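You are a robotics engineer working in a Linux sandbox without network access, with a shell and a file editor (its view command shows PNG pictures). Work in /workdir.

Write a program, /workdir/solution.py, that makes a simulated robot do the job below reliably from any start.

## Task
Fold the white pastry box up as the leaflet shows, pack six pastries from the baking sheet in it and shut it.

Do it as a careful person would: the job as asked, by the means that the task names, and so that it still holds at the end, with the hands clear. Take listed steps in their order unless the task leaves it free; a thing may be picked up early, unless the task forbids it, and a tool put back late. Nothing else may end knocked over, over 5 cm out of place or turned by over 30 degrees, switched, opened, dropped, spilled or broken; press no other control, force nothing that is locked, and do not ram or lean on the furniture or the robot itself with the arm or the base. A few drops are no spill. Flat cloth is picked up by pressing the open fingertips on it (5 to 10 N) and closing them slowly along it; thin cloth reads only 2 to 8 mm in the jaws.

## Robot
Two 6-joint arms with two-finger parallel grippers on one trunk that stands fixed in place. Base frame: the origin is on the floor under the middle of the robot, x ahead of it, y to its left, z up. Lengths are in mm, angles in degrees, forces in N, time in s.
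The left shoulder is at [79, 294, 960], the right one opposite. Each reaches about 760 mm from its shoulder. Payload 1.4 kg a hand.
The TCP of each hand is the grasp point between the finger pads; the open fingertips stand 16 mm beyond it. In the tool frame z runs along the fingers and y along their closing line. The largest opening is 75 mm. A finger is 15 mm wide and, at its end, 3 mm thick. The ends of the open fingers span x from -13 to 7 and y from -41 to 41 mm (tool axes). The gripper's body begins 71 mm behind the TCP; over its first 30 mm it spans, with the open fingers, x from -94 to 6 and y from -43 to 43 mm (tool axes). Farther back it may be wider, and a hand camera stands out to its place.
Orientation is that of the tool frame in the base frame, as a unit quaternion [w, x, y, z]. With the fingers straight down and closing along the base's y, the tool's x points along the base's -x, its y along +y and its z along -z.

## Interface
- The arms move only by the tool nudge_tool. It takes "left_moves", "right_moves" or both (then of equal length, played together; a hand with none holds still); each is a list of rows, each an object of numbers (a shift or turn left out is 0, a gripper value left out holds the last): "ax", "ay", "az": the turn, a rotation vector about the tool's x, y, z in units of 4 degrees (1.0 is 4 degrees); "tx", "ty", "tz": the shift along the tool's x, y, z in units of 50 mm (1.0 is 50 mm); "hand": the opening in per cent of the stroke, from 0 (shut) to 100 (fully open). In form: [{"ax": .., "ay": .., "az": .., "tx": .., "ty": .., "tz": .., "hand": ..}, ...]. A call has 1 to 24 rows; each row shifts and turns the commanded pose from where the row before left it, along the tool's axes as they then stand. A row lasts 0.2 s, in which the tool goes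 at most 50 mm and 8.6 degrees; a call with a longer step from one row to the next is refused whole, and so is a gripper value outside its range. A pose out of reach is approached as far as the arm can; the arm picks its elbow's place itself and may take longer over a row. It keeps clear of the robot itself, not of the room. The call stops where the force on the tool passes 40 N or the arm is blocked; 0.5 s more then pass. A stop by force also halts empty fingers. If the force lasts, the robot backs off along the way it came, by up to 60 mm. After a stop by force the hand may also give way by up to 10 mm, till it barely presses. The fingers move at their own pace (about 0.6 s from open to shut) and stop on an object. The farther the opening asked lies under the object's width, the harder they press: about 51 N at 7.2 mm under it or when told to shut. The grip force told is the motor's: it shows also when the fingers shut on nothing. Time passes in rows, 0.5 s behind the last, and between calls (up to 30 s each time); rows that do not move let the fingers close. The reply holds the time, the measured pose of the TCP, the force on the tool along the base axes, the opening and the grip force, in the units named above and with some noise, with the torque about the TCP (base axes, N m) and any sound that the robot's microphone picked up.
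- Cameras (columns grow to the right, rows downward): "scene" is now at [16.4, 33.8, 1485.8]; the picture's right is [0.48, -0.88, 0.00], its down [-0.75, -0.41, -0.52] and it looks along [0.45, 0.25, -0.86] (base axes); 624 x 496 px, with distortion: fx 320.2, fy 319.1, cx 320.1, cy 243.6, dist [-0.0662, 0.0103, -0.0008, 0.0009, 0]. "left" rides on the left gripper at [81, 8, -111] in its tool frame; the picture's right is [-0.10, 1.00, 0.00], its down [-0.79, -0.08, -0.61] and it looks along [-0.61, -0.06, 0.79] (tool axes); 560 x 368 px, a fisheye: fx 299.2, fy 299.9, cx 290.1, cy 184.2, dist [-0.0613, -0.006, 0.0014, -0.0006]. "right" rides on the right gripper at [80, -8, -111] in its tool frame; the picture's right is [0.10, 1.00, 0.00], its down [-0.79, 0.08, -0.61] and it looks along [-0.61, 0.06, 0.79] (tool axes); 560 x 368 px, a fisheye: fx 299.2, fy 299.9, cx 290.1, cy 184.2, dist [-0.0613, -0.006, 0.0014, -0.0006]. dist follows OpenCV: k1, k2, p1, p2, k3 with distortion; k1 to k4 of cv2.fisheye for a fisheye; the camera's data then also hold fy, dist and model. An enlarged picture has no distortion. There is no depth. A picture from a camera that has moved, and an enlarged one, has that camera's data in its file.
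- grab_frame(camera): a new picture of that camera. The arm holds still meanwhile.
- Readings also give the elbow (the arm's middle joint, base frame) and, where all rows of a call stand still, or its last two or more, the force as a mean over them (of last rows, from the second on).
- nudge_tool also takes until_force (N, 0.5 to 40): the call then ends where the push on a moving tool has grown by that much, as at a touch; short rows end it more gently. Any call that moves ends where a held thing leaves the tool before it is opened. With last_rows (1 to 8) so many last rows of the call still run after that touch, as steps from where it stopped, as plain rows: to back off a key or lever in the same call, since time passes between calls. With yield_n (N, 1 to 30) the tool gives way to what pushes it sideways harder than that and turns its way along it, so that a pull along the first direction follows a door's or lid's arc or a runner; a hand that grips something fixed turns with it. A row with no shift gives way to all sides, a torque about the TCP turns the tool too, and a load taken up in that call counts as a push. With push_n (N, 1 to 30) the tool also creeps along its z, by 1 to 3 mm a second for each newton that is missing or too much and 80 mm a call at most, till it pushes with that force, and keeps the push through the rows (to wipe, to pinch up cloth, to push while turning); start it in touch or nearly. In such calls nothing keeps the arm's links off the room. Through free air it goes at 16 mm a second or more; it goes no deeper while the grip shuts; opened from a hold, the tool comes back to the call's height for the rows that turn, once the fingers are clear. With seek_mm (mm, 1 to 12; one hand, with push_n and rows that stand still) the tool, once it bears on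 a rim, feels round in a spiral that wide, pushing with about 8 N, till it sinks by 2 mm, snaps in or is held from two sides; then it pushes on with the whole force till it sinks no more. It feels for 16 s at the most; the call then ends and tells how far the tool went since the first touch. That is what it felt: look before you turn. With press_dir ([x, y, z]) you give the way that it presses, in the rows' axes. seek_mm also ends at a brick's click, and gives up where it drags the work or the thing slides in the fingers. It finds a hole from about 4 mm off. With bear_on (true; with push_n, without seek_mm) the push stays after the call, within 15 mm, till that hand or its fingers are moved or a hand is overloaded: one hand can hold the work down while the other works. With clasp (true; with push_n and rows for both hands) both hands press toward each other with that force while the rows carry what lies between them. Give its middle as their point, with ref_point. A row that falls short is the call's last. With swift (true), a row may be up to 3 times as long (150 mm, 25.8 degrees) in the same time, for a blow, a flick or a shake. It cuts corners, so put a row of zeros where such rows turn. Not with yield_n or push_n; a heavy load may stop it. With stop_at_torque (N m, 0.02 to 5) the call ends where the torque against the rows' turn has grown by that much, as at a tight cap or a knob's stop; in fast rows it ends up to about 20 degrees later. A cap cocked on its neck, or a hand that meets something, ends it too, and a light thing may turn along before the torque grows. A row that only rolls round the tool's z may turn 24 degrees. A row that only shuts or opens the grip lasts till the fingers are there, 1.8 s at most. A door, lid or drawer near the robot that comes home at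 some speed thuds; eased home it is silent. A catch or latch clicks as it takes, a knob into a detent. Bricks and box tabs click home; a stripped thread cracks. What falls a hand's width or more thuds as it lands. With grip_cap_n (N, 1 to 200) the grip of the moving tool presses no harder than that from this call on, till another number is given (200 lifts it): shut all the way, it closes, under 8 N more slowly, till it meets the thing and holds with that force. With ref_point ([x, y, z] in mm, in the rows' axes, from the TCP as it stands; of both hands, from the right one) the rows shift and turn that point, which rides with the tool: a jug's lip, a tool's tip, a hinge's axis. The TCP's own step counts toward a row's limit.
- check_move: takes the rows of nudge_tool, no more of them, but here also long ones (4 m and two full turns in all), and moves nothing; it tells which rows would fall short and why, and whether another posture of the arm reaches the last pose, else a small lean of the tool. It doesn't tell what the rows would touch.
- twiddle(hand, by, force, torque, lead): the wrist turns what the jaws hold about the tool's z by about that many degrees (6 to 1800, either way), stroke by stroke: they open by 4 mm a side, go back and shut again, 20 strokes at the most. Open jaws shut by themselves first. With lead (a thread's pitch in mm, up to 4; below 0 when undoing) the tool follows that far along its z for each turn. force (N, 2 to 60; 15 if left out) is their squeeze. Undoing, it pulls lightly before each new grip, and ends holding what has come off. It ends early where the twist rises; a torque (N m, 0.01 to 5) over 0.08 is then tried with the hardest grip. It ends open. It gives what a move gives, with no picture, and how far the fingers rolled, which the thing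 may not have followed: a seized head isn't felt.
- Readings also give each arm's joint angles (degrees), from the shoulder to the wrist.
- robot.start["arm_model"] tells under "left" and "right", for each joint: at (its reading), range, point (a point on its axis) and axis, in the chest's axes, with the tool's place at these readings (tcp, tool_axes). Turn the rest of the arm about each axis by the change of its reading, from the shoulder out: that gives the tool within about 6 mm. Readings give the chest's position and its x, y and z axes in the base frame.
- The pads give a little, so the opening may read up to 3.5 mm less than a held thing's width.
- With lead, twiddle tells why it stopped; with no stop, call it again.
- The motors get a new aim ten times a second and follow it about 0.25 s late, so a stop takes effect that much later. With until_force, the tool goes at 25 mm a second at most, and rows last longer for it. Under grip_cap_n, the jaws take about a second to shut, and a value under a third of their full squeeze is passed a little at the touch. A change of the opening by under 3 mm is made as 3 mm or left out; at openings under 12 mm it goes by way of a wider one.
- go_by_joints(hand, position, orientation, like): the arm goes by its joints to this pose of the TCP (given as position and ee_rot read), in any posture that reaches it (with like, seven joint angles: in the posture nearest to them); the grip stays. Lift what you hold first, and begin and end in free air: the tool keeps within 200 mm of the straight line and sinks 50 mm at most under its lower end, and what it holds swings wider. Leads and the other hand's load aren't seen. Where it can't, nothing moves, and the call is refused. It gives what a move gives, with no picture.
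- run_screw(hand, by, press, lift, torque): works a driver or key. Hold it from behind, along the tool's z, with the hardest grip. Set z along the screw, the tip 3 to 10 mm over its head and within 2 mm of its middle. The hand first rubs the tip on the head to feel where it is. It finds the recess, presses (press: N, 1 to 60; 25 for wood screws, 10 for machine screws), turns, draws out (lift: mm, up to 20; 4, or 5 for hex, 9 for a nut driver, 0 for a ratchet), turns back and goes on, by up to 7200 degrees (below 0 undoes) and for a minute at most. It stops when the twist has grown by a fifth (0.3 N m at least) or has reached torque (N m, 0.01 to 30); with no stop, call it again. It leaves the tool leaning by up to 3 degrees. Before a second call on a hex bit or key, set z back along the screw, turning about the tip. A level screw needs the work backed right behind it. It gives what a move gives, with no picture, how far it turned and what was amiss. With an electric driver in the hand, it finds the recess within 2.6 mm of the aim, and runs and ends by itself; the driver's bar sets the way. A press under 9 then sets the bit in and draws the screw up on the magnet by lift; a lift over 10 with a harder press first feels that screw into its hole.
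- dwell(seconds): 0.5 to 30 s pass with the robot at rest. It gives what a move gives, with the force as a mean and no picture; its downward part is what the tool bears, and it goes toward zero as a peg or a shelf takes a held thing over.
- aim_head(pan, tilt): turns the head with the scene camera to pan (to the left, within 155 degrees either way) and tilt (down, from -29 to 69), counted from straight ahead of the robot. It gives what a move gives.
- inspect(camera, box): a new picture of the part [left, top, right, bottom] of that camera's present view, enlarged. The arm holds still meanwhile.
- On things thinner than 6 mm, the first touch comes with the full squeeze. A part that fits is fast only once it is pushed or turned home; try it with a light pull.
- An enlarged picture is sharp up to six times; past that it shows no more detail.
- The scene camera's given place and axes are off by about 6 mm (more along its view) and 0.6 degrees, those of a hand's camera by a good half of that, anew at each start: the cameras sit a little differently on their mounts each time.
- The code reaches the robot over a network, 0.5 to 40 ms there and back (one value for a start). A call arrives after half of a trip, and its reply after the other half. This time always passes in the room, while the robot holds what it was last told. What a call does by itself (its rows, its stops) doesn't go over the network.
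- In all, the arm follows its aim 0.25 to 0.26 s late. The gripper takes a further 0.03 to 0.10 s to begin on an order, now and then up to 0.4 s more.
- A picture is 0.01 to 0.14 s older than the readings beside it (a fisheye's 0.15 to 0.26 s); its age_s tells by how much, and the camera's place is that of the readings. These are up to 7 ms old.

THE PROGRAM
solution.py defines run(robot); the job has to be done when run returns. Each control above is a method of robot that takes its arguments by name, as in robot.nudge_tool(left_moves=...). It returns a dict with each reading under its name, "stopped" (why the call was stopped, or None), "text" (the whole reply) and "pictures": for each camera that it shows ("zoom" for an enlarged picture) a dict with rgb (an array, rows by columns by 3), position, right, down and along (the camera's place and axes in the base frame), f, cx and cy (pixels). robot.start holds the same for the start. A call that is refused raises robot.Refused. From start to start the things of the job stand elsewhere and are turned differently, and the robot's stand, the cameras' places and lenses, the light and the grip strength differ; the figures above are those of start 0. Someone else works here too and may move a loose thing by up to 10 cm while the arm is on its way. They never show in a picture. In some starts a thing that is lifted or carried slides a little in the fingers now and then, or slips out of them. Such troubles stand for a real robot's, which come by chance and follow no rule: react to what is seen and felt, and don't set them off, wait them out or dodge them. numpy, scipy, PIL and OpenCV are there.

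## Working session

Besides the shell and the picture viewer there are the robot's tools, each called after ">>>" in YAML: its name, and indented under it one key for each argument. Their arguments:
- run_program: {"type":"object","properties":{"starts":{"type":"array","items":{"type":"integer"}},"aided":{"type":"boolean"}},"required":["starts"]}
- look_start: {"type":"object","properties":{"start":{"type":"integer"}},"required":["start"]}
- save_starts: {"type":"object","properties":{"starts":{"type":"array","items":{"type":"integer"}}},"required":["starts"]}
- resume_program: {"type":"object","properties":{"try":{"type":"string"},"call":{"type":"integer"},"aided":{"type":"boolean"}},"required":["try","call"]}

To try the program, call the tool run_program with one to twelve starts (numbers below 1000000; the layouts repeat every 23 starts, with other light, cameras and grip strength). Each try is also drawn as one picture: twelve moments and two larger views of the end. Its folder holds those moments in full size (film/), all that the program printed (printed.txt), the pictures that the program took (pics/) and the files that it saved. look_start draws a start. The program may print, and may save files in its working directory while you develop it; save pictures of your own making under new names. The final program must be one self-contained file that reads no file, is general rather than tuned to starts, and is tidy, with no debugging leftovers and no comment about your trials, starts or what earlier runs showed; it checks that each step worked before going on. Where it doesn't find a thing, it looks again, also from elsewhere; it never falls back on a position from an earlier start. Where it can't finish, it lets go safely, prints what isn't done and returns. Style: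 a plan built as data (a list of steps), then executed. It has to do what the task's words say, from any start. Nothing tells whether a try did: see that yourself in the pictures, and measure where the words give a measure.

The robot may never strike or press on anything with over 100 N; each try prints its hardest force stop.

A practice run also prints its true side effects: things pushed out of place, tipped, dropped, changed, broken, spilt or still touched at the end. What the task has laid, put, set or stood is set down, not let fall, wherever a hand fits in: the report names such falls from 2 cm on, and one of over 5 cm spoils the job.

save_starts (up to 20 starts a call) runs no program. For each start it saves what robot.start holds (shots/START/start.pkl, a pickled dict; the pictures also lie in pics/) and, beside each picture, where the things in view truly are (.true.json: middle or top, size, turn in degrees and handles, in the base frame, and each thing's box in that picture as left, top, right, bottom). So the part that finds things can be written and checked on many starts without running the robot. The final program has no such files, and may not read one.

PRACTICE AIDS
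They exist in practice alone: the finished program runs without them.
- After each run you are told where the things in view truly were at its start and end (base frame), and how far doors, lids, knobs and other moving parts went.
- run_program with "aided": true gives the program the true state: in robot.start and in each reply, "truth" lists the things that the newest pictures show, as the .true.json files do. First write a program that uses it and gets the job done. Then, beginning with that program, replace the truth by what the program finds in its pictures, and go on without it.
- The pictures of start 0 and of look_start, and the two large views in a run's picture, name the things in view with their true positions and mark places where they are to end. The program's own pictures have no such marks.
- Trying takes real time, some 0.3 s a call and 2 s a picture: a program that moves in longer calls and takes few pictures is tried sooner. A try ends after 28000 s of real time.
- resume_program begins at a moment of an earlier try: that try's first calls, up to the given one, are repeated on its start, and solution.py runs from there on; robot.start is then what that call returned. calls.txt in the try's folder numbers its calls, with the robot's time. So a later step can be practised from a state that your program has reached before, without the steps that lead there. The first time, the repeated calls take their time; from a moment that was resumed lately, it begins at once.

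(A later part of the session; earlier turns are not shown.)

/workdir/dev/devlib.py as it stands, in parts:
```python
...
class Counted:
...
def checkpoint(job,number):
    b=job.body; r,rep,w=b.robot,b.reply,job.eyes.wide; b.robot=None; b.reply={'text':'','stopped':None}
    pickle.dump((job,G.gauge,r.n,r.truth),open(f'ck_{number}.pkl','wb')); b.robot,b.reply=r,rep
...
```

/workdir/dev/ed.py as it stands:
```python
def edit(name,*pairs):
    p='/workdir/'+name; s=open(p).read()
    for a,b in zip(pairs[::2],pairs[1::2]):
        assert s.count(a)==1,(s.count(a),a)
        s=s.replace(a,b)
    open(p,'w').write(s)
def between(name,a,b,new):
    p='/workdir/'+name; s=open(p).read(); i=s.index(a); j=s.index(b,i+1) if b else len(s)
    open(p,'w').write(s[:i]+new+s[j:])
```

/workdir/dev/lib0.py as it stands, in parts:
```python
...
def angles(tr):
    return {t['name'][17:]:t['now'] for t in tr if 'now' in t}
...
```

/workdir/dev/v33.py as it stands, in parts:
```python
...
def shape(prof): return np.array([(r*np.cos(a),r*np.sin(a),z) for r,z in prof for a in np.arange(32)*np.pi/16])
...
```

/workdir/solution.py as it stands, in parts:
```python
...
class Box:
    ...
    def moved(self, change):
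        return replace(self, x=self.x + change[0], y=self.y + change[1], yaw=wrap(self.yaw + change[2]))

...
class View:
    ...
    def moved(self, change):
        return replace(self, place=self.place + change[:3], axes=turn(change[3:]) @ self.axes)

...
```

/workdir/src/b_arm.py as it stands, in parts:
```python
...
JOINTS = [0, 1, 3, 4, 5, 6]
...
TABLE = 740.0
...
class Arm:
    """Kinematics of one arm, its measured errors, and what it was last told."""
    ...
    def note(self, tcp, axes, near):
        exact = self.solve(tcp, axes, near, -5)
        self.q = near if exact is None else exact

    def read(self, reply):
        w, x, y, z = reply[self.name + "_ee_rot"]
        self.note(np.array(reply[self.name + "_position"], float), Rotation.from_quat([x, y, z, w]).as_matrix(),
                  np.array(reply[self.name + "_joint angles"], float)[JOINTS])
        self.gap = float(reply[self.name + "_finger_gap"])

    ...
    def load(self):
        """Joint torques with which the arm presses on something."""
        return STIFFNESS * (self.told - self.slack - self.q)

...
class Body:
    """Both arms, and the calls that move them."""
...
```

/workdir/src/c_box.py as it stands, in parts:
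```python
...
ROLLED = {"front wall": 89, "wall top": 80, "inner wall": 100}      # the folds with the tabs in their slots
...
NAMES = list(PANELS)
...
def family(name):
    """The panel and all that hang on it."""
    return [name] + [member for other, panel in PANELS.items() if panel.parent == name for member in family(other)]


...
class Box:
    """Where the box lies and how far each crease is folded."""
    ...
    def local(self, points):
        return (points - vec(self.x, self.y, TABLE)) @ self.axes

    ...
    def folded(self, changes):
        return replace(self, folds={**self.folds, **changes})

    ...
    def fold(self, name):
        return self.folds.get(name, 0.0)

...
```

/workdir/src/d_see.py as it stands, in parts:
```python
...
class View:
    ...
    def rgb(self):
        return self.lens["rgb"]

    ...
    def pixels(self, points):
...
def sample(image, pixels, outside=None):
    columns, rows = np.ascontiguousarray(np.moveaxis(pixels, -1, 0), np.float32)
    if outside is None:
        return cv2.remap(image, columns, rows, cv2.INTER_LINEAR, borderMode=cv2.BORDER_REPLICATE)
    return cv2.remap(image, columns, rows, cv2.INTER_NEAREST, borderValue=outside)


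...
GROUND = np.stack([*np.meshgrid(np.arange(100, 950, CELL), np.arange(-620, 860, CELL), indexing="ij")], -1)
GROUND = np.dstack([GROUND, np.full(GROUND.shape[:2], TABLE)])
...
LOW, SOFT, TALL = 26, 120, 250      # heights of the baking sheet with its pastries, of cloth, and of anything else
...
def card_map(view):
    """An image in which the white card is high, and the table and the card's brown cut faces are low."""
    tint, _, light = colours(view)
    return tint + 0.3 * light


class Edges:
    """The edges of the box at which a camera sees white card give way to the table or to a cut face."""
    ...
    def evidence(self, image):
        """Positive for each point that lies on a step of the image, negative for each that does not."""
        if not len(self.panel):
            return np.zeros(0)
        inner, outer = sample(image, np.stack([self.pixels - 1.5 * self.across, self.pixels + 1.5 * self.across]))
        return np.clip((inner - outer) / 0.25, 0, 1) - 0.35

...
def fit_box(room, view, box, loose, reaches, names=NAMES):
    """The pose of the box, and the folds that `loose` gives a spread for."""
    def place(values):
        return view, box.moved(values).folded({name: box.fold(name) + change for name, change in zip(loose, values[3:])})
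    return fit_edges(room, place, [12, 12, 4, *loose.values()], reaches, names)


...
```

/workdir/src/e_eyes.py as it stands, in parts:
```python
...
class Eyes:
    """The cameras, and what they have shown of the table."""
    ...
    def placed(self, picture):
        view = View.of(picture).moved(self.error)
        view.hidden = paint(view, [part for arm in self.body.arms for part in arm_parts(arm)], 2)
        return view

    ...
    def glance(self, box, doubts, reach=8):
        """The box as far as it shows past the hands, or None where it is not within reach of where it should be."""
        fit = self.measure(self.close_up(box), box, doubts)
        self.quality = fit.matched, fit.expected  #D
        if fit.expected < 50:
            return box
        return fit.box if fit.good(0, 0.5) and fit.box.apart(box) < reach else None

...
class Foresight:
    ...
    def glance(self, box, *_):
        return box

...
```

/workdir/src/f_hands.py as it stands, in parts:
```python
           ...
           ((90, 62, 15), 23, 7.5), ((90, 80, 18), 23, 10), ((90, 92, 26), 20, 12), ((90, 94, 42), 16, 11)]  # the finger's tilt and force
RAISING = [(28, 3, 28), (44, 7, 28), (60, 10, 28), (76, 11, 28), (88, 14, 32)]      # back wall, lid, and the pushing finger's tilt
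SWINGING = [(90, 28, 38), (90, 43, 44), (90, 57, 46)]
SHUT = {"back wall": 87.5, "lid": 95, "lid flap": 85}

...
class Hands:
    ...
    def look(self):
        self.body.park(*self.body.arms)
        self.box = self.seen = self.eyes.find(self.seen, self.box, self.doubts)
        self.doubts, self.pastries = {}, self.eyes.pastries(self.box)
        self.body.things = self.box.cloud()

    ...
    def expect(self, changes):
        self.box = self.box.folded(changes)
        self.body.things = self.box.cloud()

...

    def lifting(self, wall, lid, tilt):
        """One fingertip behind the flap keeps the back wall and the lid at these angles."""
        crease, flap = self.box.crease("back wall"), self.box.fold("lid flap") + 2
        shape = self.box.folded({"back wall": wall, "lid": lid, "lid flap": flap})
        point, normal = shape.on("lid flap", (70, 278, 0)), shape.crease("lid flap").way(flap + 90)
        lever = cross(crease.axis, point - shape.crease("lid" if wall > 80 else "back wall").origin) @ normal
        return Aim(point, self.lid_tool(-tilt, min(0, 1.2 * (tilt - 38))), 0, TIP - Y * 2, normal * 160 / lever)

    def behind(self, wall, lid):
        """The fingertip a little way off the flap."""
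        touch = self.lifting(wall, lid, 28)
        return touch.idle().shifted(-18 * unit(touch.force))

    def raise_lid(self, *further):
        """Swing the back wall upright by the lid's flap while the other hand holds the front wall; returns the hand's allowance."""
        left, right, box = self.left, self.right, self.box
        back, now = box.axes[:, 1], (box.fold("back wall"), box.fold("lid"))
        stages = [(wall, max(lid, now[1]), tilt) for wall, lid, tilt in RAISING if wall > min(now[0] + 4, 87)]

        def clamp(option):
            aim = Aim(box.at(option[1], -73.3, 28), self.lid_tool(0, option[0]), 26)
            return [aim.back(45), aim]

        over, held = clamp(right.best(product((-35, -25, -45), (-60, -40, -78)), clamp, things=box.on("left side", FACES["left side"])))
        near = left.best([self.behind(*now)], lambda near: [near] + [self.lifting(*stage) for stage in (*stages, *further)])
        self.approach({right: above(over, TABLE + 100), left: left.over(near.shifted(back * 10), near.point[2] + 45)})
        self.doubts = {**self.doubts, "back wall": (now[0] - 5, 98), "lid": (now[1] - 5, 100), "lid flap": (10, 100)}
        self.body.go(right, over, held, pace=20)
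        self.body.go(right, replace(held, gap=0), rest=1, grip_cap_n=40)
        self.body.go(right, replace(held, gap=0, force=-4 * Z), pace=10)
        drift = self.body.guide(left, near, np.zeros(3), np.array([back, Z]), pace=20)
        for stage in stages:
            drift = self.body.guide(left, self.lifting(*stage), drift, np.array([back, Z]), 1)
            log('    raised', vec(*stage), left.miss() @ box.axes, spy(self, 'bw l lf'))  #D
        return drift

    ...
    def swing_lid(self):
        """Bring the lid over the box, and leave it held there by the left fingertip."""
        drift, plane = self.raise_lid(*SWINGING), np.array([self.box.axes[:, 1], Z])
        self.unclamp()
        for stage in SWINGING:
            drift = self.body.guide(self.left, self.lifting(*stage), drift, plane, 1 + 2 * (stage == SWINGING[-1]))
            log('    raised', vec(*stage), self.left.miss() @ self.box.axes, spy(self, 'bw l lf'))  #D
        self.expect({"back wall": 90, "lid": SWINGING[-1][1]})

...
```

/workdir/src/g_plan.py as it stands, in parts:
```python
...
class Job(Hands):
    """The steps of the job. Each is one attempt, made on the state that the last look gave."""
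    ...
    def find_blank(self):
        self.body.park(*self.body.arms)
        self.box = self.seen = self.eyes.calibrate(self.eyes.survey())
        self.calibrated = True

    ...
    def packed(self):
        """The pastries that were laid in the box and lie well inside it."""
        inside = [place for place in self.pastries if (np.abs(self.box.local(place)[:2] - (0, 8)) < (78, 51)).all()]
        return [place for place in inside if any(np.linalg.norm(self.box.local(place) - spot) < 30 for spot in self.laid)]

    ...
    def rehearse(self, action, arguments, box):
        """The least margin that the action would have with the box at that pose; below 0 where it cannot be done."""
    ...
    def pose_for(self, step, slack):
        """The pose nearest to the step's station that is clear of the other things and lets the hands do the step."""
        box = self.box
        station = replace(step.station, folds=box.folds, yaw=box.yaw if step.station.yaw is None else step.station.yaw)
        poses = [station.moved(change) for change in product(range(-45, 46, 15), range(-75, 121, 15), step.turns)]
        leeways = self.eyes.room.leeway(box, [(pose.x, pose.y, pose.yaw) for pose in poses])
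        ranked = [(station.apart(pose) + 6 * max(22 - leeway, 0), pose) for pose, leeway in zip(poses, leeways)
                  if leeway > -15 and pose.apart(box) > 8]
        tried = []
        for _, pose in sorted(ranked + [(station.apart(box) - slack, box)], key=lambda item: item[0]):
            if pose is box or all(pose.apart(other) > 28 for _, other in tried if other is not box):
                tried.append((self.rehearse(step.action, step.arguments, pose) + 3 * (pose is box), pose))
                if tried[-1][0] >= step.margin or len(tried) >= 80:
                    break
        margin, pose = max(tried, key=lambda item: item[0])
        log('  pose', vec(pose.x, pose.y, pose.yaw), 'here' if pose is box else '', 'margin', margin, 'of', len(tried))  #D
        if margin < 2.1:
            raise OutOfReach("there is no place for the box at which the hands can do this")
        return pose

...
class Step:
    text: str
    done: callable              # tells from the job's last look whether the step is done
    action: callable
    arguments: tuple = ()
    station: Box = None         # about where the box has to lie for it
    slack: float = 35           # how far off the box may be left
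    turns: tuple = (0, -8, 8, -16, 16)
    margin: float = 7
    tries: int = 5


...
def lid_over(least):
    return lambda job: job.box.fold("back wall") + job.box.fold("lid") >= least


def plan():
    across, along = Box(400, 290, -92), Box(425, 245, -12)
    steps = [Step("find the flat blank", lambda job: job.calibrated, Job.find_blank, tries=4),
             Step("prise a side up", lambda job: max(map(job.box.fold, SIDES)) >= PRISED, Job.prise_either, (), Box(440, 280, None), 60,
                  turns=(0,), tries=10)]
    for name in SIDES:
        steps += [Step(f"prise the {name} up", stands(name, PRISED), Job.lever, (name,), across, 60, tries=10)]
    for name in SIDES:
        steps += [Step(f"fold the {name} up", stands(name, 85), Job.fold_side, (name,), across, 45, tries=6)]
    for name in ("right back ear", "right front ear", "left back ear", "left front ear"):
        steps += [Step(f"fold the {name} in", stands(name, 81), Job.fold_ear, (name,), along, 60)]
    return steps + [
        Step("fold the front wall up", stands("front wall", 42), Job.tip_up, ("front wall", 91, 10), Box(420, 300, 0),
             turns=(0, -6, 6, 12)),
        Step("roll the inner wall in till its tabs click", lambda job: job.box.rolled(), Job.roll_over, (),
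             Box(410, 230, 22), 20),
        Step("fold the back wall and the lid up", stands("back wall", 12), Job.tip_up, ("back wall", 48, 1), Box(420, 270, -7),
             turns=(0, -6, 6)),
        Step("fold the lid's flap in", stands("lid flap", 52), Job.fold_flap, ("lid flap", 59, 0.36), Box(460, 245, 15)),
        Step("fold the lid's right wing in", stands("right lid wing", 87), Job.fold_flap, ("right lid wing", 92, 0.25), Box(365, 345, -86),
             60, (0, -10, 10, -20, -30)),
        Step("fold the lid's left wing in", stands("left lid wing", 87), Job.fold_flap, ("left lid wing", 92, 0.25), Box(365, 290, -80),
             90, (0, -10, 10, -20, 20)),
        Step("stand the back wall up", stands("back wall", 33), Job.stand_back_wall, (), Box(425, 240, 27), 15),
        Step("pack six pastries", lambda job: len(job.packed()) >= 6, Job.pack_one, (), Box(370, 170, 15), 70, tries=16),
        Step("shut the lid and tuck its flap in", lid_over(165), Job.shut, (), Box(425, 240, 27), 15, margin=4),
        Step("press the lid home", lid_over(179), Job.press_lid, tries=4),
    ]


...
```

```bash
cd /workdir; grep -h "SOUND" runs/08[01]*/log.txt | cut -c1-150 | sort | uniq -c; for d in runs/05[0-8]* runs/07*; do if grep -q "home\|shut:" $d/log.txt 2>/dev/null; then echo "== $d"; grep "bend \[\|home\|shut:\|SOUND\|pressed" $d/log.txt | tail -9 | cut -c1-190; fi; done | tail -120
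```

```text
      8 SOUND ['heard: click, click']
== runs/050_start20
[436 758s]  pressed: [412.4 133.6   7.7] tilt 0 iw=99 wt=80 fw=89 rfe?=90 rs?=90 lfe?=90 ls=90 bw=49 lbe=89 llw=90 l=32 lf?=58 rbe?=88 rlw?=91
[443 769s] shut: [411.7 129.4   8. ] tilt 0 iw?=99 wt?=80 fw?=89 rfe?=90 rs?=90 lfe?=90 ls?=90 bw=49 lbe=89 llw=90 l=31 lf=54 rbe=89 rlw=91
[447 800s] shut: [411.7 129.4   8. ] tilt 0 iw?=99 wt?=80 fw?=89 rfe?=90 rs?=90 lfe?=90 ls?=90 bw=49 lbe=89 llw=90 l=31 lf=54 rbe=89 rlw=91
== runs/051_start20
[434 752s]  pressed: [407.6 225.5   8.1] tilt 0 iw?=98 wt=92 fw?=89 rfe?=90 rs?=90 lfe=90 ls=90 bw=86 lbe=89 llw=90 l=87 lf=96 rbe?=88 rlw?=91
[441 762s] shut: [403.8 228.2   8.1] tilt 0 iw?=98 wt?=92 fw?=89 rfe?=90 rs=90 lfe?=90 ls=90 bw=86 lbe=89 llw=90 l=84 lf?=96 rbe=89 rlw=91
[445 792s] shut: [403.8 228.2   8.1] tilt 0 iw?=98 wt?=92 fw?=89 rfe?=90 rs=90 lfe?=90 ls=90 bw=86 lbe=89 llw=90 l=84 lf?=96 rbe=89 rlw=91
== runs/052_start20
[430 742s]  home: [405.7 239.1   8. ] tilt 0 iw=99 wt=80 fw=90 rfe?=90 rs?=90 lfe=90 ls?=90 bw=90 lbe=90 llw=90 l?=76 lf=39 rbe?=88 rlw?=91
[433 754s]  pressed: [405.7 239.1   8. ] tilt 0 iw=99 wt=80 fw=91 rfe?=90 rs?=90 lfe?=90 ls=90 bw=91 lbe=92 llw=90 l?=76 lf=38 rbe?=88 rlw?=91
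== runs/058_start20
[439 759s]  home: [423.  236.9  25.8] tilt 0 iw=99.1 wt=79.8 fw?=89.4 rfe?=89.6 rs?=90.0 lfe?=89.5 ls=89.6 bw=86.4 lbe=89.3 llw=89.9 l=86.5 lf=90.0 rbe?=90.0 rlw?=91.4
[441 760s]  home: [421.8 235.9  26.3] tilt 0 iw=99.1 wt=79.9 fw?=89.4 rfe?=89.6 rs?=90.0 lfe?=89.5 ls=89.6 bw=87.2 lbe=89.3 llw=89.9 l=95.4 lf=84.1 rbe?=90.0 rlw?=91.4
[443 762s]  home: [421.8 235.9  26.3] tilt 0 iw=99.1 wt=79.9 fw?=89.4 rfe?=89.6 rs?=90.0 lfe?=89.5 ls=89.6 bw=87.2 lbe=89.3 llw=89.9 l=95.4 lf=84.0 rbe?=90.0 rlw?=91.4
[446 773s]  pressed: [421.8 235.9  26.3] tilt 0 iw=99.1 wt=79.9 fw?=89.4 rfe?=89.6 rs?=90.0 lfe?=89.5 ls=89.7 bw=87.2 lbe=89.3 llw=89.9 l=95.4 lf=84.1 rbe?=90.0 rlw?=91.4
[455 784s] shut: [420.9 230.5  27.3] tilt 0 iw?=99.1 wt?=79.9 fw?=89.4 rfe?=89.6 rs=90.0 lfe?=89.5 ls=89.7 bw=87.2 lbe=89.3 llw=89.9 l=95.4 lf?=84.1 rbe=89.4 rlw=91.4
[457 814s]  shut: [420.9 230.5  27.3] tilt 0 iw?=99.1 wt?=79.9 fw?=89.4 rfe?=89.6 rs=90.0 lfe?=89.5 ls=89.7 bw=87.2 lbe=89.3 llw=89.9 l=95.4 lf?=84.1 rbe=89.4 rlw=91.4
[459 845s]  shut: [420.9 230.5  27.3] tilt 0 iw?=99.1 wt?=79.9 fw?=89.4 rfe?=89.6 rs=90.0 lfe?=89.5 ls=89.7 bw=87.2 lbe=89.3 llw=89.9 l=95.4 lf?=84.1 rbe=89.4 rlw=91.4
== runs/070_start18
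    bend [66.  29.  27.   0.4] miss [ 0.3 -1.6] F [ 0.9  0.3 -1.7] box [-0.  -3.1  1.6] bw=90 l=67 lf=59
    bend [66. 19. 27.  1.] miss [-0.6 -0.9] F [ 0.7  0.7 -1.7] box [-0.  -3.1  1.6] bw=90 l=68 lf=59
    bend [66.   9.  27.   2.6] miss [-0.1  1.7] F [ 0.6  2.2 -1.9] box [-0.4 -3.1  1.4] bw=87 l=74 lf=65
    bend [67.  -7.  27.   7.5] miss [1.  1.6] F [ 0.3  6.5 -3.2] box [-0.1 -2.7  1.6] bw=85 l=78 lf=102
    bend [73. -6. 25.  8.] miss [ 1.3 -1.1] F [ 0.4  7.7 -3.3] box [ 0.1 -2.2  1.4] bw=86 l=81 lf=102
    bend [79. -5. 24.  8.] miss [ 0.2 -1.2] F [ 0.5  7.9 -2.7] box [ 0.1 -2.2  1.4] bw=86 l=86 lf=102
    home 82 [ 2.  -0.6 -3.5] box [ 0.1 -2.2  1.4] bw=86 l=82 lf=90
    home 86 [-1.3 -1.  -2.1] box [ 0.1 -2.2  1.4] bw=87 l=95 lf=85
    home 90 [-0.4 -1.6 -6.6] box [ 0.1 -2.2  1.4] bw=87 l=95 lf=84
== runs/070_start6
    bend [66.  29.  27.   0.4] miss [ 2.  -0.3] F [ 0.3  0.2 -1.1] box [-0.2 -1.4  0.8] bw=91 l=67 lf=59
    bend [66. 19. 27.  1.] miss [-3.1 -2. ] F [ 0.8  0.5 -1.8] box [-0.5 -1.4  0.6] bw=90 l=66 lf=59
    bend [66.   9.  27.   2.6] miss [-0.6  0.9] F [ 0.8  2.2 -2.4] box [-0.7 -1.8  0.5] bw=90 l=69 lf=67
    bend [67.  -7.  27.   7.5] miss [-1.9  1.4] F [ 0.4  6.4 -3.5] box [-0.3 -1.8  0.7] bw=85 l=77 lf=103
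    bend [73. -6. 25.  8.] miss [-1.1  0.1] F [ 0.3  7.2 -3. ] box [-0.3 -1.8  0.7] bw=86 l=81 lf=103
    bend [79. -5. 24.  8.] miss [-2.  -0.5] F [ 0.4  7.6 -2.6] box [-0.1 -1.4  0.8] bw=86 l=86 lf=103
    home 82 [ 0.8 -0.6 -2.7] box [-0.3 -1.8  0.7] bw=86 l=85 lf=90
    home 86 [-1.1 -1.  -2.6] box [-0.3 -1.8  0.7] bw=88 l=94 lf=85
    home 90 [-1.5 -1.9 -6.5] box [-0.3 -1.8  0.7] bw=87 l=95 lf=84
```

>>> save_starts:
  starts: [39]

```text
shots/39: start.pkl, pics/000_scene.true.json, pics/000_right.true.json, pics/000_left.true.json
```

```bash
cd /workdir; cp -r src old/src7; dev/mk 'G.help=False; G.most=1500; G.spy=False'; cp solution.py /tmp/dev_sol.py; dev/mk final; cmp solution.py old/final2.py; sed -n 1,24p runs/083_start39/calls.txt | tr '\n' ';'; sed -n 670,692p runs/083_start39/calls.txt | tr '\n' ';'; cat src/a_base.py | tail -50
```

```text
built
built
1 4.2 s nudge_tool;2 5.4 s aim_head;3 5.5 s grab_frame;4 6.2 s inspect;5 6.4 s grab_frame;6 10.0 s nudge_tool;7 10.0 s grab_frame;8 13.3 s nudge_tool;9 13.3 s grab_frame;10 16.6 s nudge_tool;11 16.6 s grab_frame;12 18.9 s nudge_tool;13 18.9 s grab_frame;14 24.6 s nudge_tool;15 25.7 s nudge_tool;16 25.8 s grab_frame;17 29.0 s nudge_tool;18 29.0 s grab_frame;19 30.9 s nudge_tool;20 30.9 s grab_frame;21 33.3 s nudge_tool;22 33.4 s grab_frame;23 36.1 s nudge_tool;24 36.2 s inspect;670 1301.1 s nudge_tool;671 1302.9 s nudge_tool;672 1307.4 s nudge_tool;673 1307.5 s grab_frame;674 1307.5 s inspect;675 1317.8 s nudge_tool;676 1317.8 s inspect;677 1319.5 s nudge_tool;678 1320.9 s nudge_tool;679 1321.6 s nudge_tool;680 1322.8 s nudge_tool;681 1324.9 s nudge_tool;682 1326.4 s nudge_tool;683 1328.3 s nudge_tool;684 1330.2 s nudge_tool;685 1331.6 s nudge_tool;686 1332.9 s nudge_tool;687 1334.3 s nudge_tool;688 1334.3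 s inspect;689 1336.9 s nudge_tool;690 1338.4 s nudge_tool;691 1339.6 s nudge_tool;692 1340.5 s nudge_tool;

class Failed(Exception):
    """A step cannot be done or did not work."""


class OutOfReach(Failed):
    """A hand cannot get where it is needed."""


class Stopped(Failed):
    """The robot ended a move early."""


def vec(*values):
    return np.array(values, float)


def unit(a):
    return a / np.linalg.norm(a, axis=-1, keepdims=True)


def turn(rotvec):
    return cv2.Rodrigues(np.radians(np.asarray(rotvec, float)))[0]


def turn_of(matrix):
    return np.degrees(Rotation.from_matrix(matrix).as_rotvec())


def wrap(angle):
    return (angle + 180) % 360 - 180


def cross(a, b):
    a, b = np.asarray(a), np.asarray(b)
    return a[..., [1, 2, 0]] * b[..., [2, 0, 1]] - a[..., [2, 0, 1]] * b[..., [1, 2, 0]]


def frame(along, closing):
    """Tool axes with the fingers along one direction, closing as near to the other as can be."""
    z = unit(along)
    x = unit(cross(closing, z))
    return np.column_stack([x, cross(z, x), z])


def downward(heading=0.0, pitch=0.0, lean=0.0):
    """Tool axes: fingers down, closing across the heading, pointing ahead by pitch and to the left by lean."""
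    return turn(Z * heading) @ turn(X * lean) @ turn(-Y * pitch) @ np.diag([-1.0, 1.0, -1.0])
```

```bash
cd /workdir; cat > dev/rec.py <<'E'
# rebuild a job's state from the pictures of a clean run:  exec with RUN, S set
import sys,os,glob
os.makedirs('/tmp/dry_m',exist_ok=True); os.chdir('/tmp/dry_m')
exec(open('/tmp/dev_sol.py').read())
log=lambda *a:None if G.quiet else print(*map(r1,a))
import importlib.util
sp=importlib.util.spec_from_file_location('fake','/workdir/dev/fake.py'); fk=importlib.util.module_from_spec(sp); sp.loader.exec_module(fk)
D=f'/workdir/runs/{RUN}_start{S}/pics/'
def pic(n):
    n=glob.glob(D+f'{n:03d}_*.png')[0][:-4] if isinstance(n,int) else n
    j=json.load(open(n+'.json')); j['rgb']=cv2.imread(n+'.png')[...,::-1].copy(); return j
class Replay(fk.Fake):
    queue=[]
    def nxt(s,kind):
        n=s.queue.pop(0) if len(s.queue)>1 else s.queue[0]
        assert n.endswith(kind),(n,kind); return dict(s.r,pictures={kind:pic(n)})
    def grab_frame(s,camera): return s.nxt(camera)
    def inspect(s,**k): return s.nxt('zoom')
    def feed(s,*ns): s.queue=[glob.glob(D+f'{n:03d}_*.png')[0][:-4] for n in ns]
def _read(self,reply):
    w,x,y,z=reply[self.name+'_ee_rot']; self.note(np.array(reply[self.name+'_position'],float),Rotation.from_quat([x,y,z,w]).as_matrix(),self.told if hasattr(self,'told') else np.array(reply[self.name+'_joint angles'],float)[JOINTS]); self.gap=float(reply[self.name+'_finger_gap'])
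Arm.read=_read; Arm.load=lambda s:np.zeros(6); keep=lambda *a,**k:None
f=Replay(S); f.queue=[p[:-4] for p in sorted(glob.glob(D+'*.png'))][3:]
G.robot=Counted(f); body=Body(G.robot); eyes=Eyes(body); job=Job(body,eyes)
E
cat > /tmp/r1.py <<'E'
RUN,S='083',39
exec(open('/workdir/dev/rec.py').read())
job.find_blank(); job.look(); print(job.box)
folds={**ROLLED,**dict.fromkeys(['left side','right side'],89.5),**{k:89.5 for k in NAMES if 'ear' in k},'back wall':45,'lid':2,'lid flap':58,'left lid wing':91,'right lid wing':91}
f.feed(712,713); job.box=job.seen=Box(425,240,27,folds); job.doubts={'back wall':(30,60),'lid':(-3,20),'lid flap':(40,80),'left lid wing':(70,110),'right lid wing':(70,110)}
job.look(); print(job.box,job.pastries)
job.laid=[job.box.local(p) for p in job.pastries]; print(job.laid)
for a in body.arms: a.astray=True
G.robot.n=674; checkpoint(job,18); os.system('cp ck_18.pkl /workdir/runs/083_start39/')
E
OMP_NUM_THREADS=1 python3 /tmp/r1.py
```

```text
   left 121 123 [-8.2 -0.7 15.2]
   left 222 234 [-11.4   2.5   8.9]
   left 182 197 [-9.8 -2.2  4.8]
   left 137 153 [-8.8  2.2  4.3]
   left 132 141 [-9.9 -1.7 14.8]
   left 100 102 [-10.3  -0.5  12.5]
   left 71 78 [-10.9  -1.3   5.3]
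   left 120 122 [-15.5  -2.    8.3]
   right 161 208 [-17.1 -10.8  -2. ]
   right 88 135 [-18.   -8.7  -2.9]
   right 160 167 [-10.5  -7.2  -6.8]
   right 139 149 [-13.   -6.4  -6.2]
   right 79 107 [-15.3  -5.2   1.5]
   right 122 168 [-14.  -10.1 -10.9]
   right 136 162 [-12.7 -11.7 -12.3]
   right 38 181 [ 1.9 -3.9 -9.8]
  arms rms 0.9 n 13 [-1.5 -1.   1.   3.3 -0.5 -1.1] [ 0.7 -0.2 -0.2  2.4 -0.4 -0.6] [ 1.  11.   1.5]
  head [-7.9  0.3  7.7  0.1 -0.7  1.2] 333 349
[46 64s] blank [380.  246.6 -71.4]
[48 64s] q334/349 [380.1 246.6 -71.4] 
Box(x=np.float64(380.0692883337024), y=np.float64(246.5954021296936), yaw=np.float64(-71.43728750085505), folds={})
[50 64s] q327/384 [398.1 234.9  25.9] bw=45 l=-0 rlw=95 llw=90 lf=58
Box(x=np.float64(398.0979267476792), y=np.float64(234.89022939772406), yaw=np.float64(25.913391989707122), folds={'front wall': 89, 'wall top': 80, 'inner wall': 100, 'left side': np.float64(89.33859439214746), 'right side': np.float64(88.68309212654948), 'right front ear': 90, 'left front ear': 90, 'right back ear': np.float64(89.17611450238546), 'left back ear': np.float64(89.86161181337118), 'back wall': np.float64(45.264199635061814), 'lid': np.float64(-0.3132319860183983), 'lid flap': np.float64(57.89788658521088), 'left lid wing': np.float64(89.98860958018122), 'right lid wing': np.float64(95.14741513381381)}) [array([407. , 214.4, 752.3]), array([460.8, 240.3, 752.3]), array([431.6, 288.6, 752.3]), array([355. , 186.8, 752.3]), array([384.3, 268.3, 752.3]), array([331.4, 241.4, 752.3])]
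[array([ -1. , -22.3,  12.3]), array([ 58.8, -22.6,  12.3]), array([53.6, 33.6, 12.3]), array([-59.8, -24.4,  12.3]), array([ 2.2, 36.1, 12.3]), array([-57.1,  35. ,  12.3])]
```

```bash
cd /workdir; cat > /tmp/r2.py <<'E'
RUN,S='083',39
exec(open('/workdir/dev/rec.py').read())
job=pickle.load(open('/workdir/runs/083_start39/ck_18.pkl','rb'))[0]; job.body.robot=G.robot; eyes=job.eyes; body=job.body
for a in body.arms: a.astray=False
show=lambda b:' '.join(f'{short(k)}={b.fold(k):.0f}' for k in family('back wall'))
print('margin',job.rehearse(Job.shut,(),job.box))
b0=job.box
f.feed(727); b=eyes.glance(b0.folded({'back wall':90,'lid':57}),{'lid':(45,69),'lid flap':(45,85)},14); print(show(b))
f.feed(737); b=eyes.glance(b.folded({'lid':63}),{'lid':(51,75),'lid flap':(45,85)},14); print(b and show(b))
job.box=job.box.folded(SHUT); job.doubts={"back wall": (40, 98), "lid": (-5, 100), "lid flap": (10, 100)}
f.feed(758,759,760,761); job.look(); print(show(job.box),len(job.pastries))
print('margin',job.rehearse(Job.shut,(),job.box))
now=job.box
job.box=job.box.folded({'back wall':90,'lid':57}); job.doubts={"back wall": (now.fold('back wall')-5, 98), "lid": (now.fold('lid')-5, 100), "lid flap": (10, 100)}
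f.feed(778); b=eyes.glance(job.box,{'lid':(45,69),'lid flap':(45,85)},14); print(b and show(b))
f.feed(786,787,788,789,790); job.look(); print(show(job.box),len(job.pastries))
E
OMP_NUM_THREADS=1 python3 /tmp/r2.py
```

```text
margin 8.469937233620456
  glance (166, 236) [-0.8  1.6  0.1 90.3 58.9] true None
bw=90 l=59 rlw=95 llw=90 lf=61
  glance (150, 234) [ 0.4 -2.   0.7 90.6 63.4] true None
bw=91 l=63 rlw=95 llw=90 lf=58
[6 0s] q225/305 [403.5 243.1  26.7] bw=49 l=49 lf=65
bw=49 l=49 rlw=96 llw=90 lf=65 6
margin -1.0
  glance (146, 265) [-0.3  0.3  0.1 90.5 56.4] true None
bw=91 l=56 rlw=96 llw=90 lf=66
[12 0s] q206/280 [403.1 243.4  26.7] bw=97 l=91 lf=65
bw=97 l=91 rlw=96 llw=90 lf=65 6
```

```bash
cd /workdir; cat > /tmp/r3.py <<'E'
RUN,S='083',39
exec(open('/workdir/dev/rec.py').read())
job=pickle.load(open('/workdir/runs/083_start39/ck_18.pkl','rb'))[0]; job.body.robot=G.robot; eyes=job.eyes; body=job.body
for a in body.arms: a.astray=False
room=eyes.room
im=sample(eyes.wide.rgb,eyes.wide.pixels(GROUND)).copy(); im[room.height>TABLE+200]//=2; im[room.things==TALL,0]=255; im[room.things==LOW,1]=255
cv2.imwrite('/tmp/room.png',cv2.resize(im[::-1,::-1,::-1],None,fx=2,fy=2))
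for yaw in (19,27,35):
  print('yaw',yaw,'y:',list(range(200,301,10)))
  for x in range(370,441,10):
    print(x,' '.join(f'{job.rehearse(Job.shut,(),Box(x,y,yaw,job.box.folds)):4.0f}' for y in range(200,301,10)),flush=True)
E
time OMP_NUM_THREADS=1 python3 /tmp/r3.py
```

```text
yaw 19 y: [200, 210, 220, 230, 240, 250, 260, 270, 280, 290, 300]
370    9    9    6   -1   -1   -1   -1   -1   -1   -1   -1
380    9    9    9    9   -1   -1   -1   -1   -1   -1   -1
390    9    9    9    9    8    7    4   -1   -1   -1   -1
400    9    9    9    9    8    8    5   -1   -1   -1   -1
410    9    9    9    8    8    8    5   -1   -1   -1   -1
420    9    9    9    8    8    8    3   -1   -1   -1   -1
430    8    8    8    8    8    6   -1   -1   -1   -1   -1
440   -1   -1   -1   -1   -1   -1   -1   -1   -1   -1   -1
yaw 27 y: [200, 210, 220, 230, 240, 250, 260, 270, 280, 290, 300]
370    9    9    9    9    7    2   -1   -1   -1   -1   -1
380    9    9    9    9    8    8    8   -1   -1   -1   -1
390    9    9    9    9    8    8    8    8    7   -1   -1
400    8    8   -1   -1   -1   -1   -1   -1   -1   -1   -1
410   -1   -1   -1   -1   -1   -1   -1   -1   -1   -1   -1
420   -1   -1   -1   -1   -1   -1   -1   -1   -1   -1   -1
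430   -1   -1   -1   -1   -1   -1   -1   -1   -1   -1   -1
440   -1   -1   -1   -1   -1   -1   -1   -1   -1   -1   -1
yaw 35 y: [200, 210, 220, 230, 240, 250, 260, 270, 280, 290, 300]
370   -1   -1   -1   -1   -1   -1   -1   -1   -1   -1   -1
380   -1   -1   -1   -1   -1   -1   -1   -1   -1   -1   -1
390   -1   -1   -1   -1   -1   -1   -1   -1    8   -1   -1
400   -1   -1   -1   -1   -1   -1   -1   -1   -1    7    2
410   -1   -1   -1   -1   -1   -1   -1   -1   -1   -1   -1
420   -1   -1   -1   -1   -1   -1   -1   -1   -1   -1   -1
430   -1   -1   -1   -1   -1   -1   -1   -1   -1   -1   -1
440   -1   -1   -1   -1   -1   -1   -1   -1   -1   -1   -1
real	0m30.096s
user	0m29.985s
sys	0m0.040s
```

View /tmp/room.png

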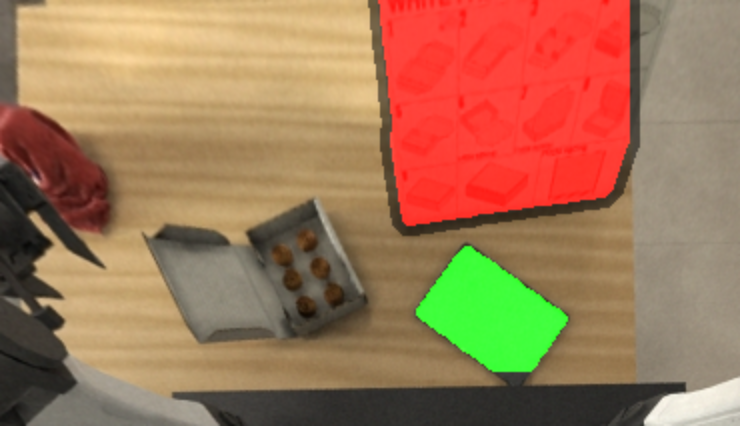

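```bash
cd /workdir; cat > /tmp/e1.py <<'E'
exec(open('/workdir/dev/ed.py').read())
edit('src/f_hands.py',
'''RAISING = [(28, 3, 28), (44, 7, 28), (60, 10, 28), (76, 11, 28), (88, 14, 32)]      # back wall, lid, and the pushing finger's tilt
SWINGING = [(90, 28, 38), (90, 43, 44), (90, 57, 46)]
''','''RAISING = [(28, 3), (44, 7), (60, 10), (76, 11), (88, 14)]      # the folds of the back wall and the lid
SWINGING = [(90, 28), (90, 43), (90, 57)]
''',
'''    def lifting(self, wall, lid, tilt):
        """One fingertip behind the flap keeps the back wall and the lid at these angles."""
        crease, flap = self.box.crease("back wall"), self.box.fold("lid flap") + 2
''','''    def lifting(self, wall, lid):
        """One fingertip behind the flap keeps the back wall and the lid at these angles, the lid at least at its own."""
        crease, lid, flap = self.box.crease("back wall"), max(lid, self.box.fold("lid")), self.box.fold("lid flap") + 2
        tilt = np.interp(wall + lid, (87, 102, 118, 133, 147), (28, 32, 38, 44, 46))
''',
'''        touch = self.lifting(wall, lid, 28)
''','''        touch = self.lifting(wall, lid)
''',
'''[(wall, max(lid, now[1]), tilt) for wall, lid, tilt in RAISING if wall > min(now[0] + 4, 87)]''',
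'''[(wall, lid) for wall, lid in RAISING if wall > min(now[0] + 4, 87)]''',
'''"back wall": (now[0] - 5, 98), "lid": (now[1] - 5, 100), "lid flap": (10, 100)}''',
'''"back wall": (10, 95), "lid": (-3, 100), "lid flap": (10, 100)}''',
'''        self.expect({"back wall": 90, "lid": SWINGING[-1][1]})''',
'''        self.expect({"back wall": 90, "lid": max(SWINGING[-1][1], self.box.fold("lid"))})''')
edit('src/g_plan.py',
'''                tried.append((self.rehearse(step.action, step.arguments, pose) + 3 * (pose is box), pose))
''','''                margins = [self.rehearse(step.action, step.arguments, pose.moved(shift)) for shift in step.shifts]
                tried.append((min(margins) + 3 * (pose is box), pose))
''',
'''    margin: float = 7
''','''    shifts: tuple = ((0, 0, 0),)    # how the box may shift during it
    margin: float = 7
''',
'''    return lambda job: job.box.fold("back wall") + job.box.fold("lid") >= least
''','''    return lambda job: job.box.fold("back wall") + job.box.fold("lid") >= least and len(job.packed()) < 3
''',
'''Box(425, 240, 27), 15, margin=4),''','''Box(425, 240, 27), 15,
             shifts=((0, 0, 0), (9, 9, 2)), margin=4),''')
E
python3 /tmp/e1.py; dev/mk 'G.help=False; G.most=1500; G.spy=False'; cp solution.py /tmp/dev_sol.py; dev/mk final
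cat > /tmp/r2.py <<'E'
RUN,S='083',39
exec(open('/workdir/dev/rec.py').read())
job=pickle.load(open('/workdir/runs/083_start39/ck_18.pkl','rb'))[0]; job.body.robot=G.robot; eyes=job.eyes; body=job.body
for a in body.arms: a.astray=False
show=lambda b:' '.join(f'{short(k)}={b.fold(k):.0f}' for k in family('back wall'))
step=plan()[18]; job.pose_for(step,15)
wide={"back wall": (10, 95), "lid": (-3, 100), "lid flap": (10, 100)}
job.box=job.box.folded(SHUT); job.doubts=wide
t=time.time(); f.feed(758,759,760,761); job.look(); print(show(job.box),len(job.packed()),time.time()-t)
for pose in (job.box,Box(410,230,19,job.box.folds),Box(425,240,15,job.box.folds)): print('margin',job.rehearse(Job.shut,(),pose),'slide',job.rehearse(Job.carry_toward,(Box(410,225,19,job.box.folds),),pose))
job.box=job.box.folded({'back wall':90,'lid':57}); job.doubts=wide
t=time.time(); f.feed(786,787,788,789,790); job.look(); print(show(job.box),len(job.packed()),time.time()-t)
for pose in (job.box,Box(410,230,19,job.box.folds),Box(425,240,15,job.box.folds)): print('margin',job.rehearse(Job.shut,(),pose),'slide',job.rehearse(Job.carry_toward,(Box(410,225,19,job.box.folds),),pose))
E
OMP_NUM_THREADS=1 python3 /tmp/r2.py
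```

```text
built
built
  pose [410. 240.  19.]  margin 8.5 of 7
[4 0s] q223/304 [403.4 243.1  26.7] bw=49 l=49 lf=65
bw=49 l=49 rlw=96 llw=90 lf=65 6 19.17613673210144
margin -1.0 slide -1.0
margin 8.469937233620488 slide -1.0
margin 7.017615359823636 slide -1.0
[9 0s] q206/280 [403.1 243.4  26.7] bw=97 l=91 lf=65
bw=97 l=91 rlw=96 llw=90 lf=65 6 18.007261276245117
margin -1.0 slide 3.1207709799391217
margin -1.0 slide 3.120770979939035
margin -1.0 slide 2.180491243543619
```

```bash
cd /workdir; cat > /tmp/r4.py <<'E'
RUN,S='083',39
exec(open('/workdir/dev/rec.py').read())
job=pickle.load(open('/workdir/runs/083_start39/ck_18.pkl','rb'))[0]; job.body.robot=G.robot; eyes=job.eyes; body=job.body
show=lambda b:' '.join(f'{short(k)}={b.fold(k):.0f}' for k in family('back wall'))
box=replace(job.box,x=403.3,y=243.2,yaw=26.7).folded({'lid flap':60}); out=[]
for n in (759,761,787,790):
    view=eyes.placed(pic(n)); image=card_map(view); t=time.time()
    W=np.arange(20,96,5.); T=np.arange(40,190,1.)
    sc=np.array([[Edges(view,box.folded({'back wall':w,'lid':tt-w}),eyes.room,family('back wall')).evidence(image).sum() if -3<=tt-w<100 else -30 for tt in T] for w in W])
    i,j=np.unravel_index(sc.argmax(),sc.shape); print(n,W[i],T[j]-W[i],sc.max(),time.time()-t,'shut',sc[:,T>170].max())
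    b=box.folded({'back wall':W[i],'lid':T[j]-W[i]}); fit=fit_box(eyes.room,view,b,{k:4 for k in family('back wall')},(5,3,2,2)); print(show(fit.box),fit.matched,fit.expected)
    im=cv2.resize(view.rgb[...,::-1].copy(),None,fx=1,fy=1); e=Edges(view,fit.box,eyes.room,NAMES)
    for p,v in zip(e.pixels,e.evidence(image)): cv2.circle(im,tuple(p.round().astype(int)),1,(0,255,0) if v>0 else (0,0,255),-1)
    out.append(np.vstack([im,cv2.resize(cv2.applyColorMap(np.clip((sc+30)*2.5,0,255).astype(np.uint8),cv2.COLORMAP_JET),(im.shape[1],160),interpolation=0)]))
cv2.imwrite('/tmp/a.png',np.vstack([np.hstack(out[:2]),np.hstack(out[2:])]))
E
OMP_NUM_THREADS=1 python3 /tmp/r4.py
```

```text
759 45.0 54.0 33.135009765625 6.087951421737671 shut 9.864998817443848
bw=49 l=49 rlw=97 llw=94 lf=65 239 313
761 55.0 42.0 48.13129806518555 6.165863513946533 shut 12.951242446899414
bw=52 l=46 rlw=98 llw=92 lf=62 268 338
787 45.0 27.0 70.6120376586914 6.669549465179443 shut 8.689416885375977
bw=42 l=31 rlw=95 llw=89 lf=60 377 448
790 45.0 27.0 76.33908081054688 6.401830196380615 shut 9.459962844848633
bw=42 l=31 rlw=95 llw=89 lf=60 387 448
```

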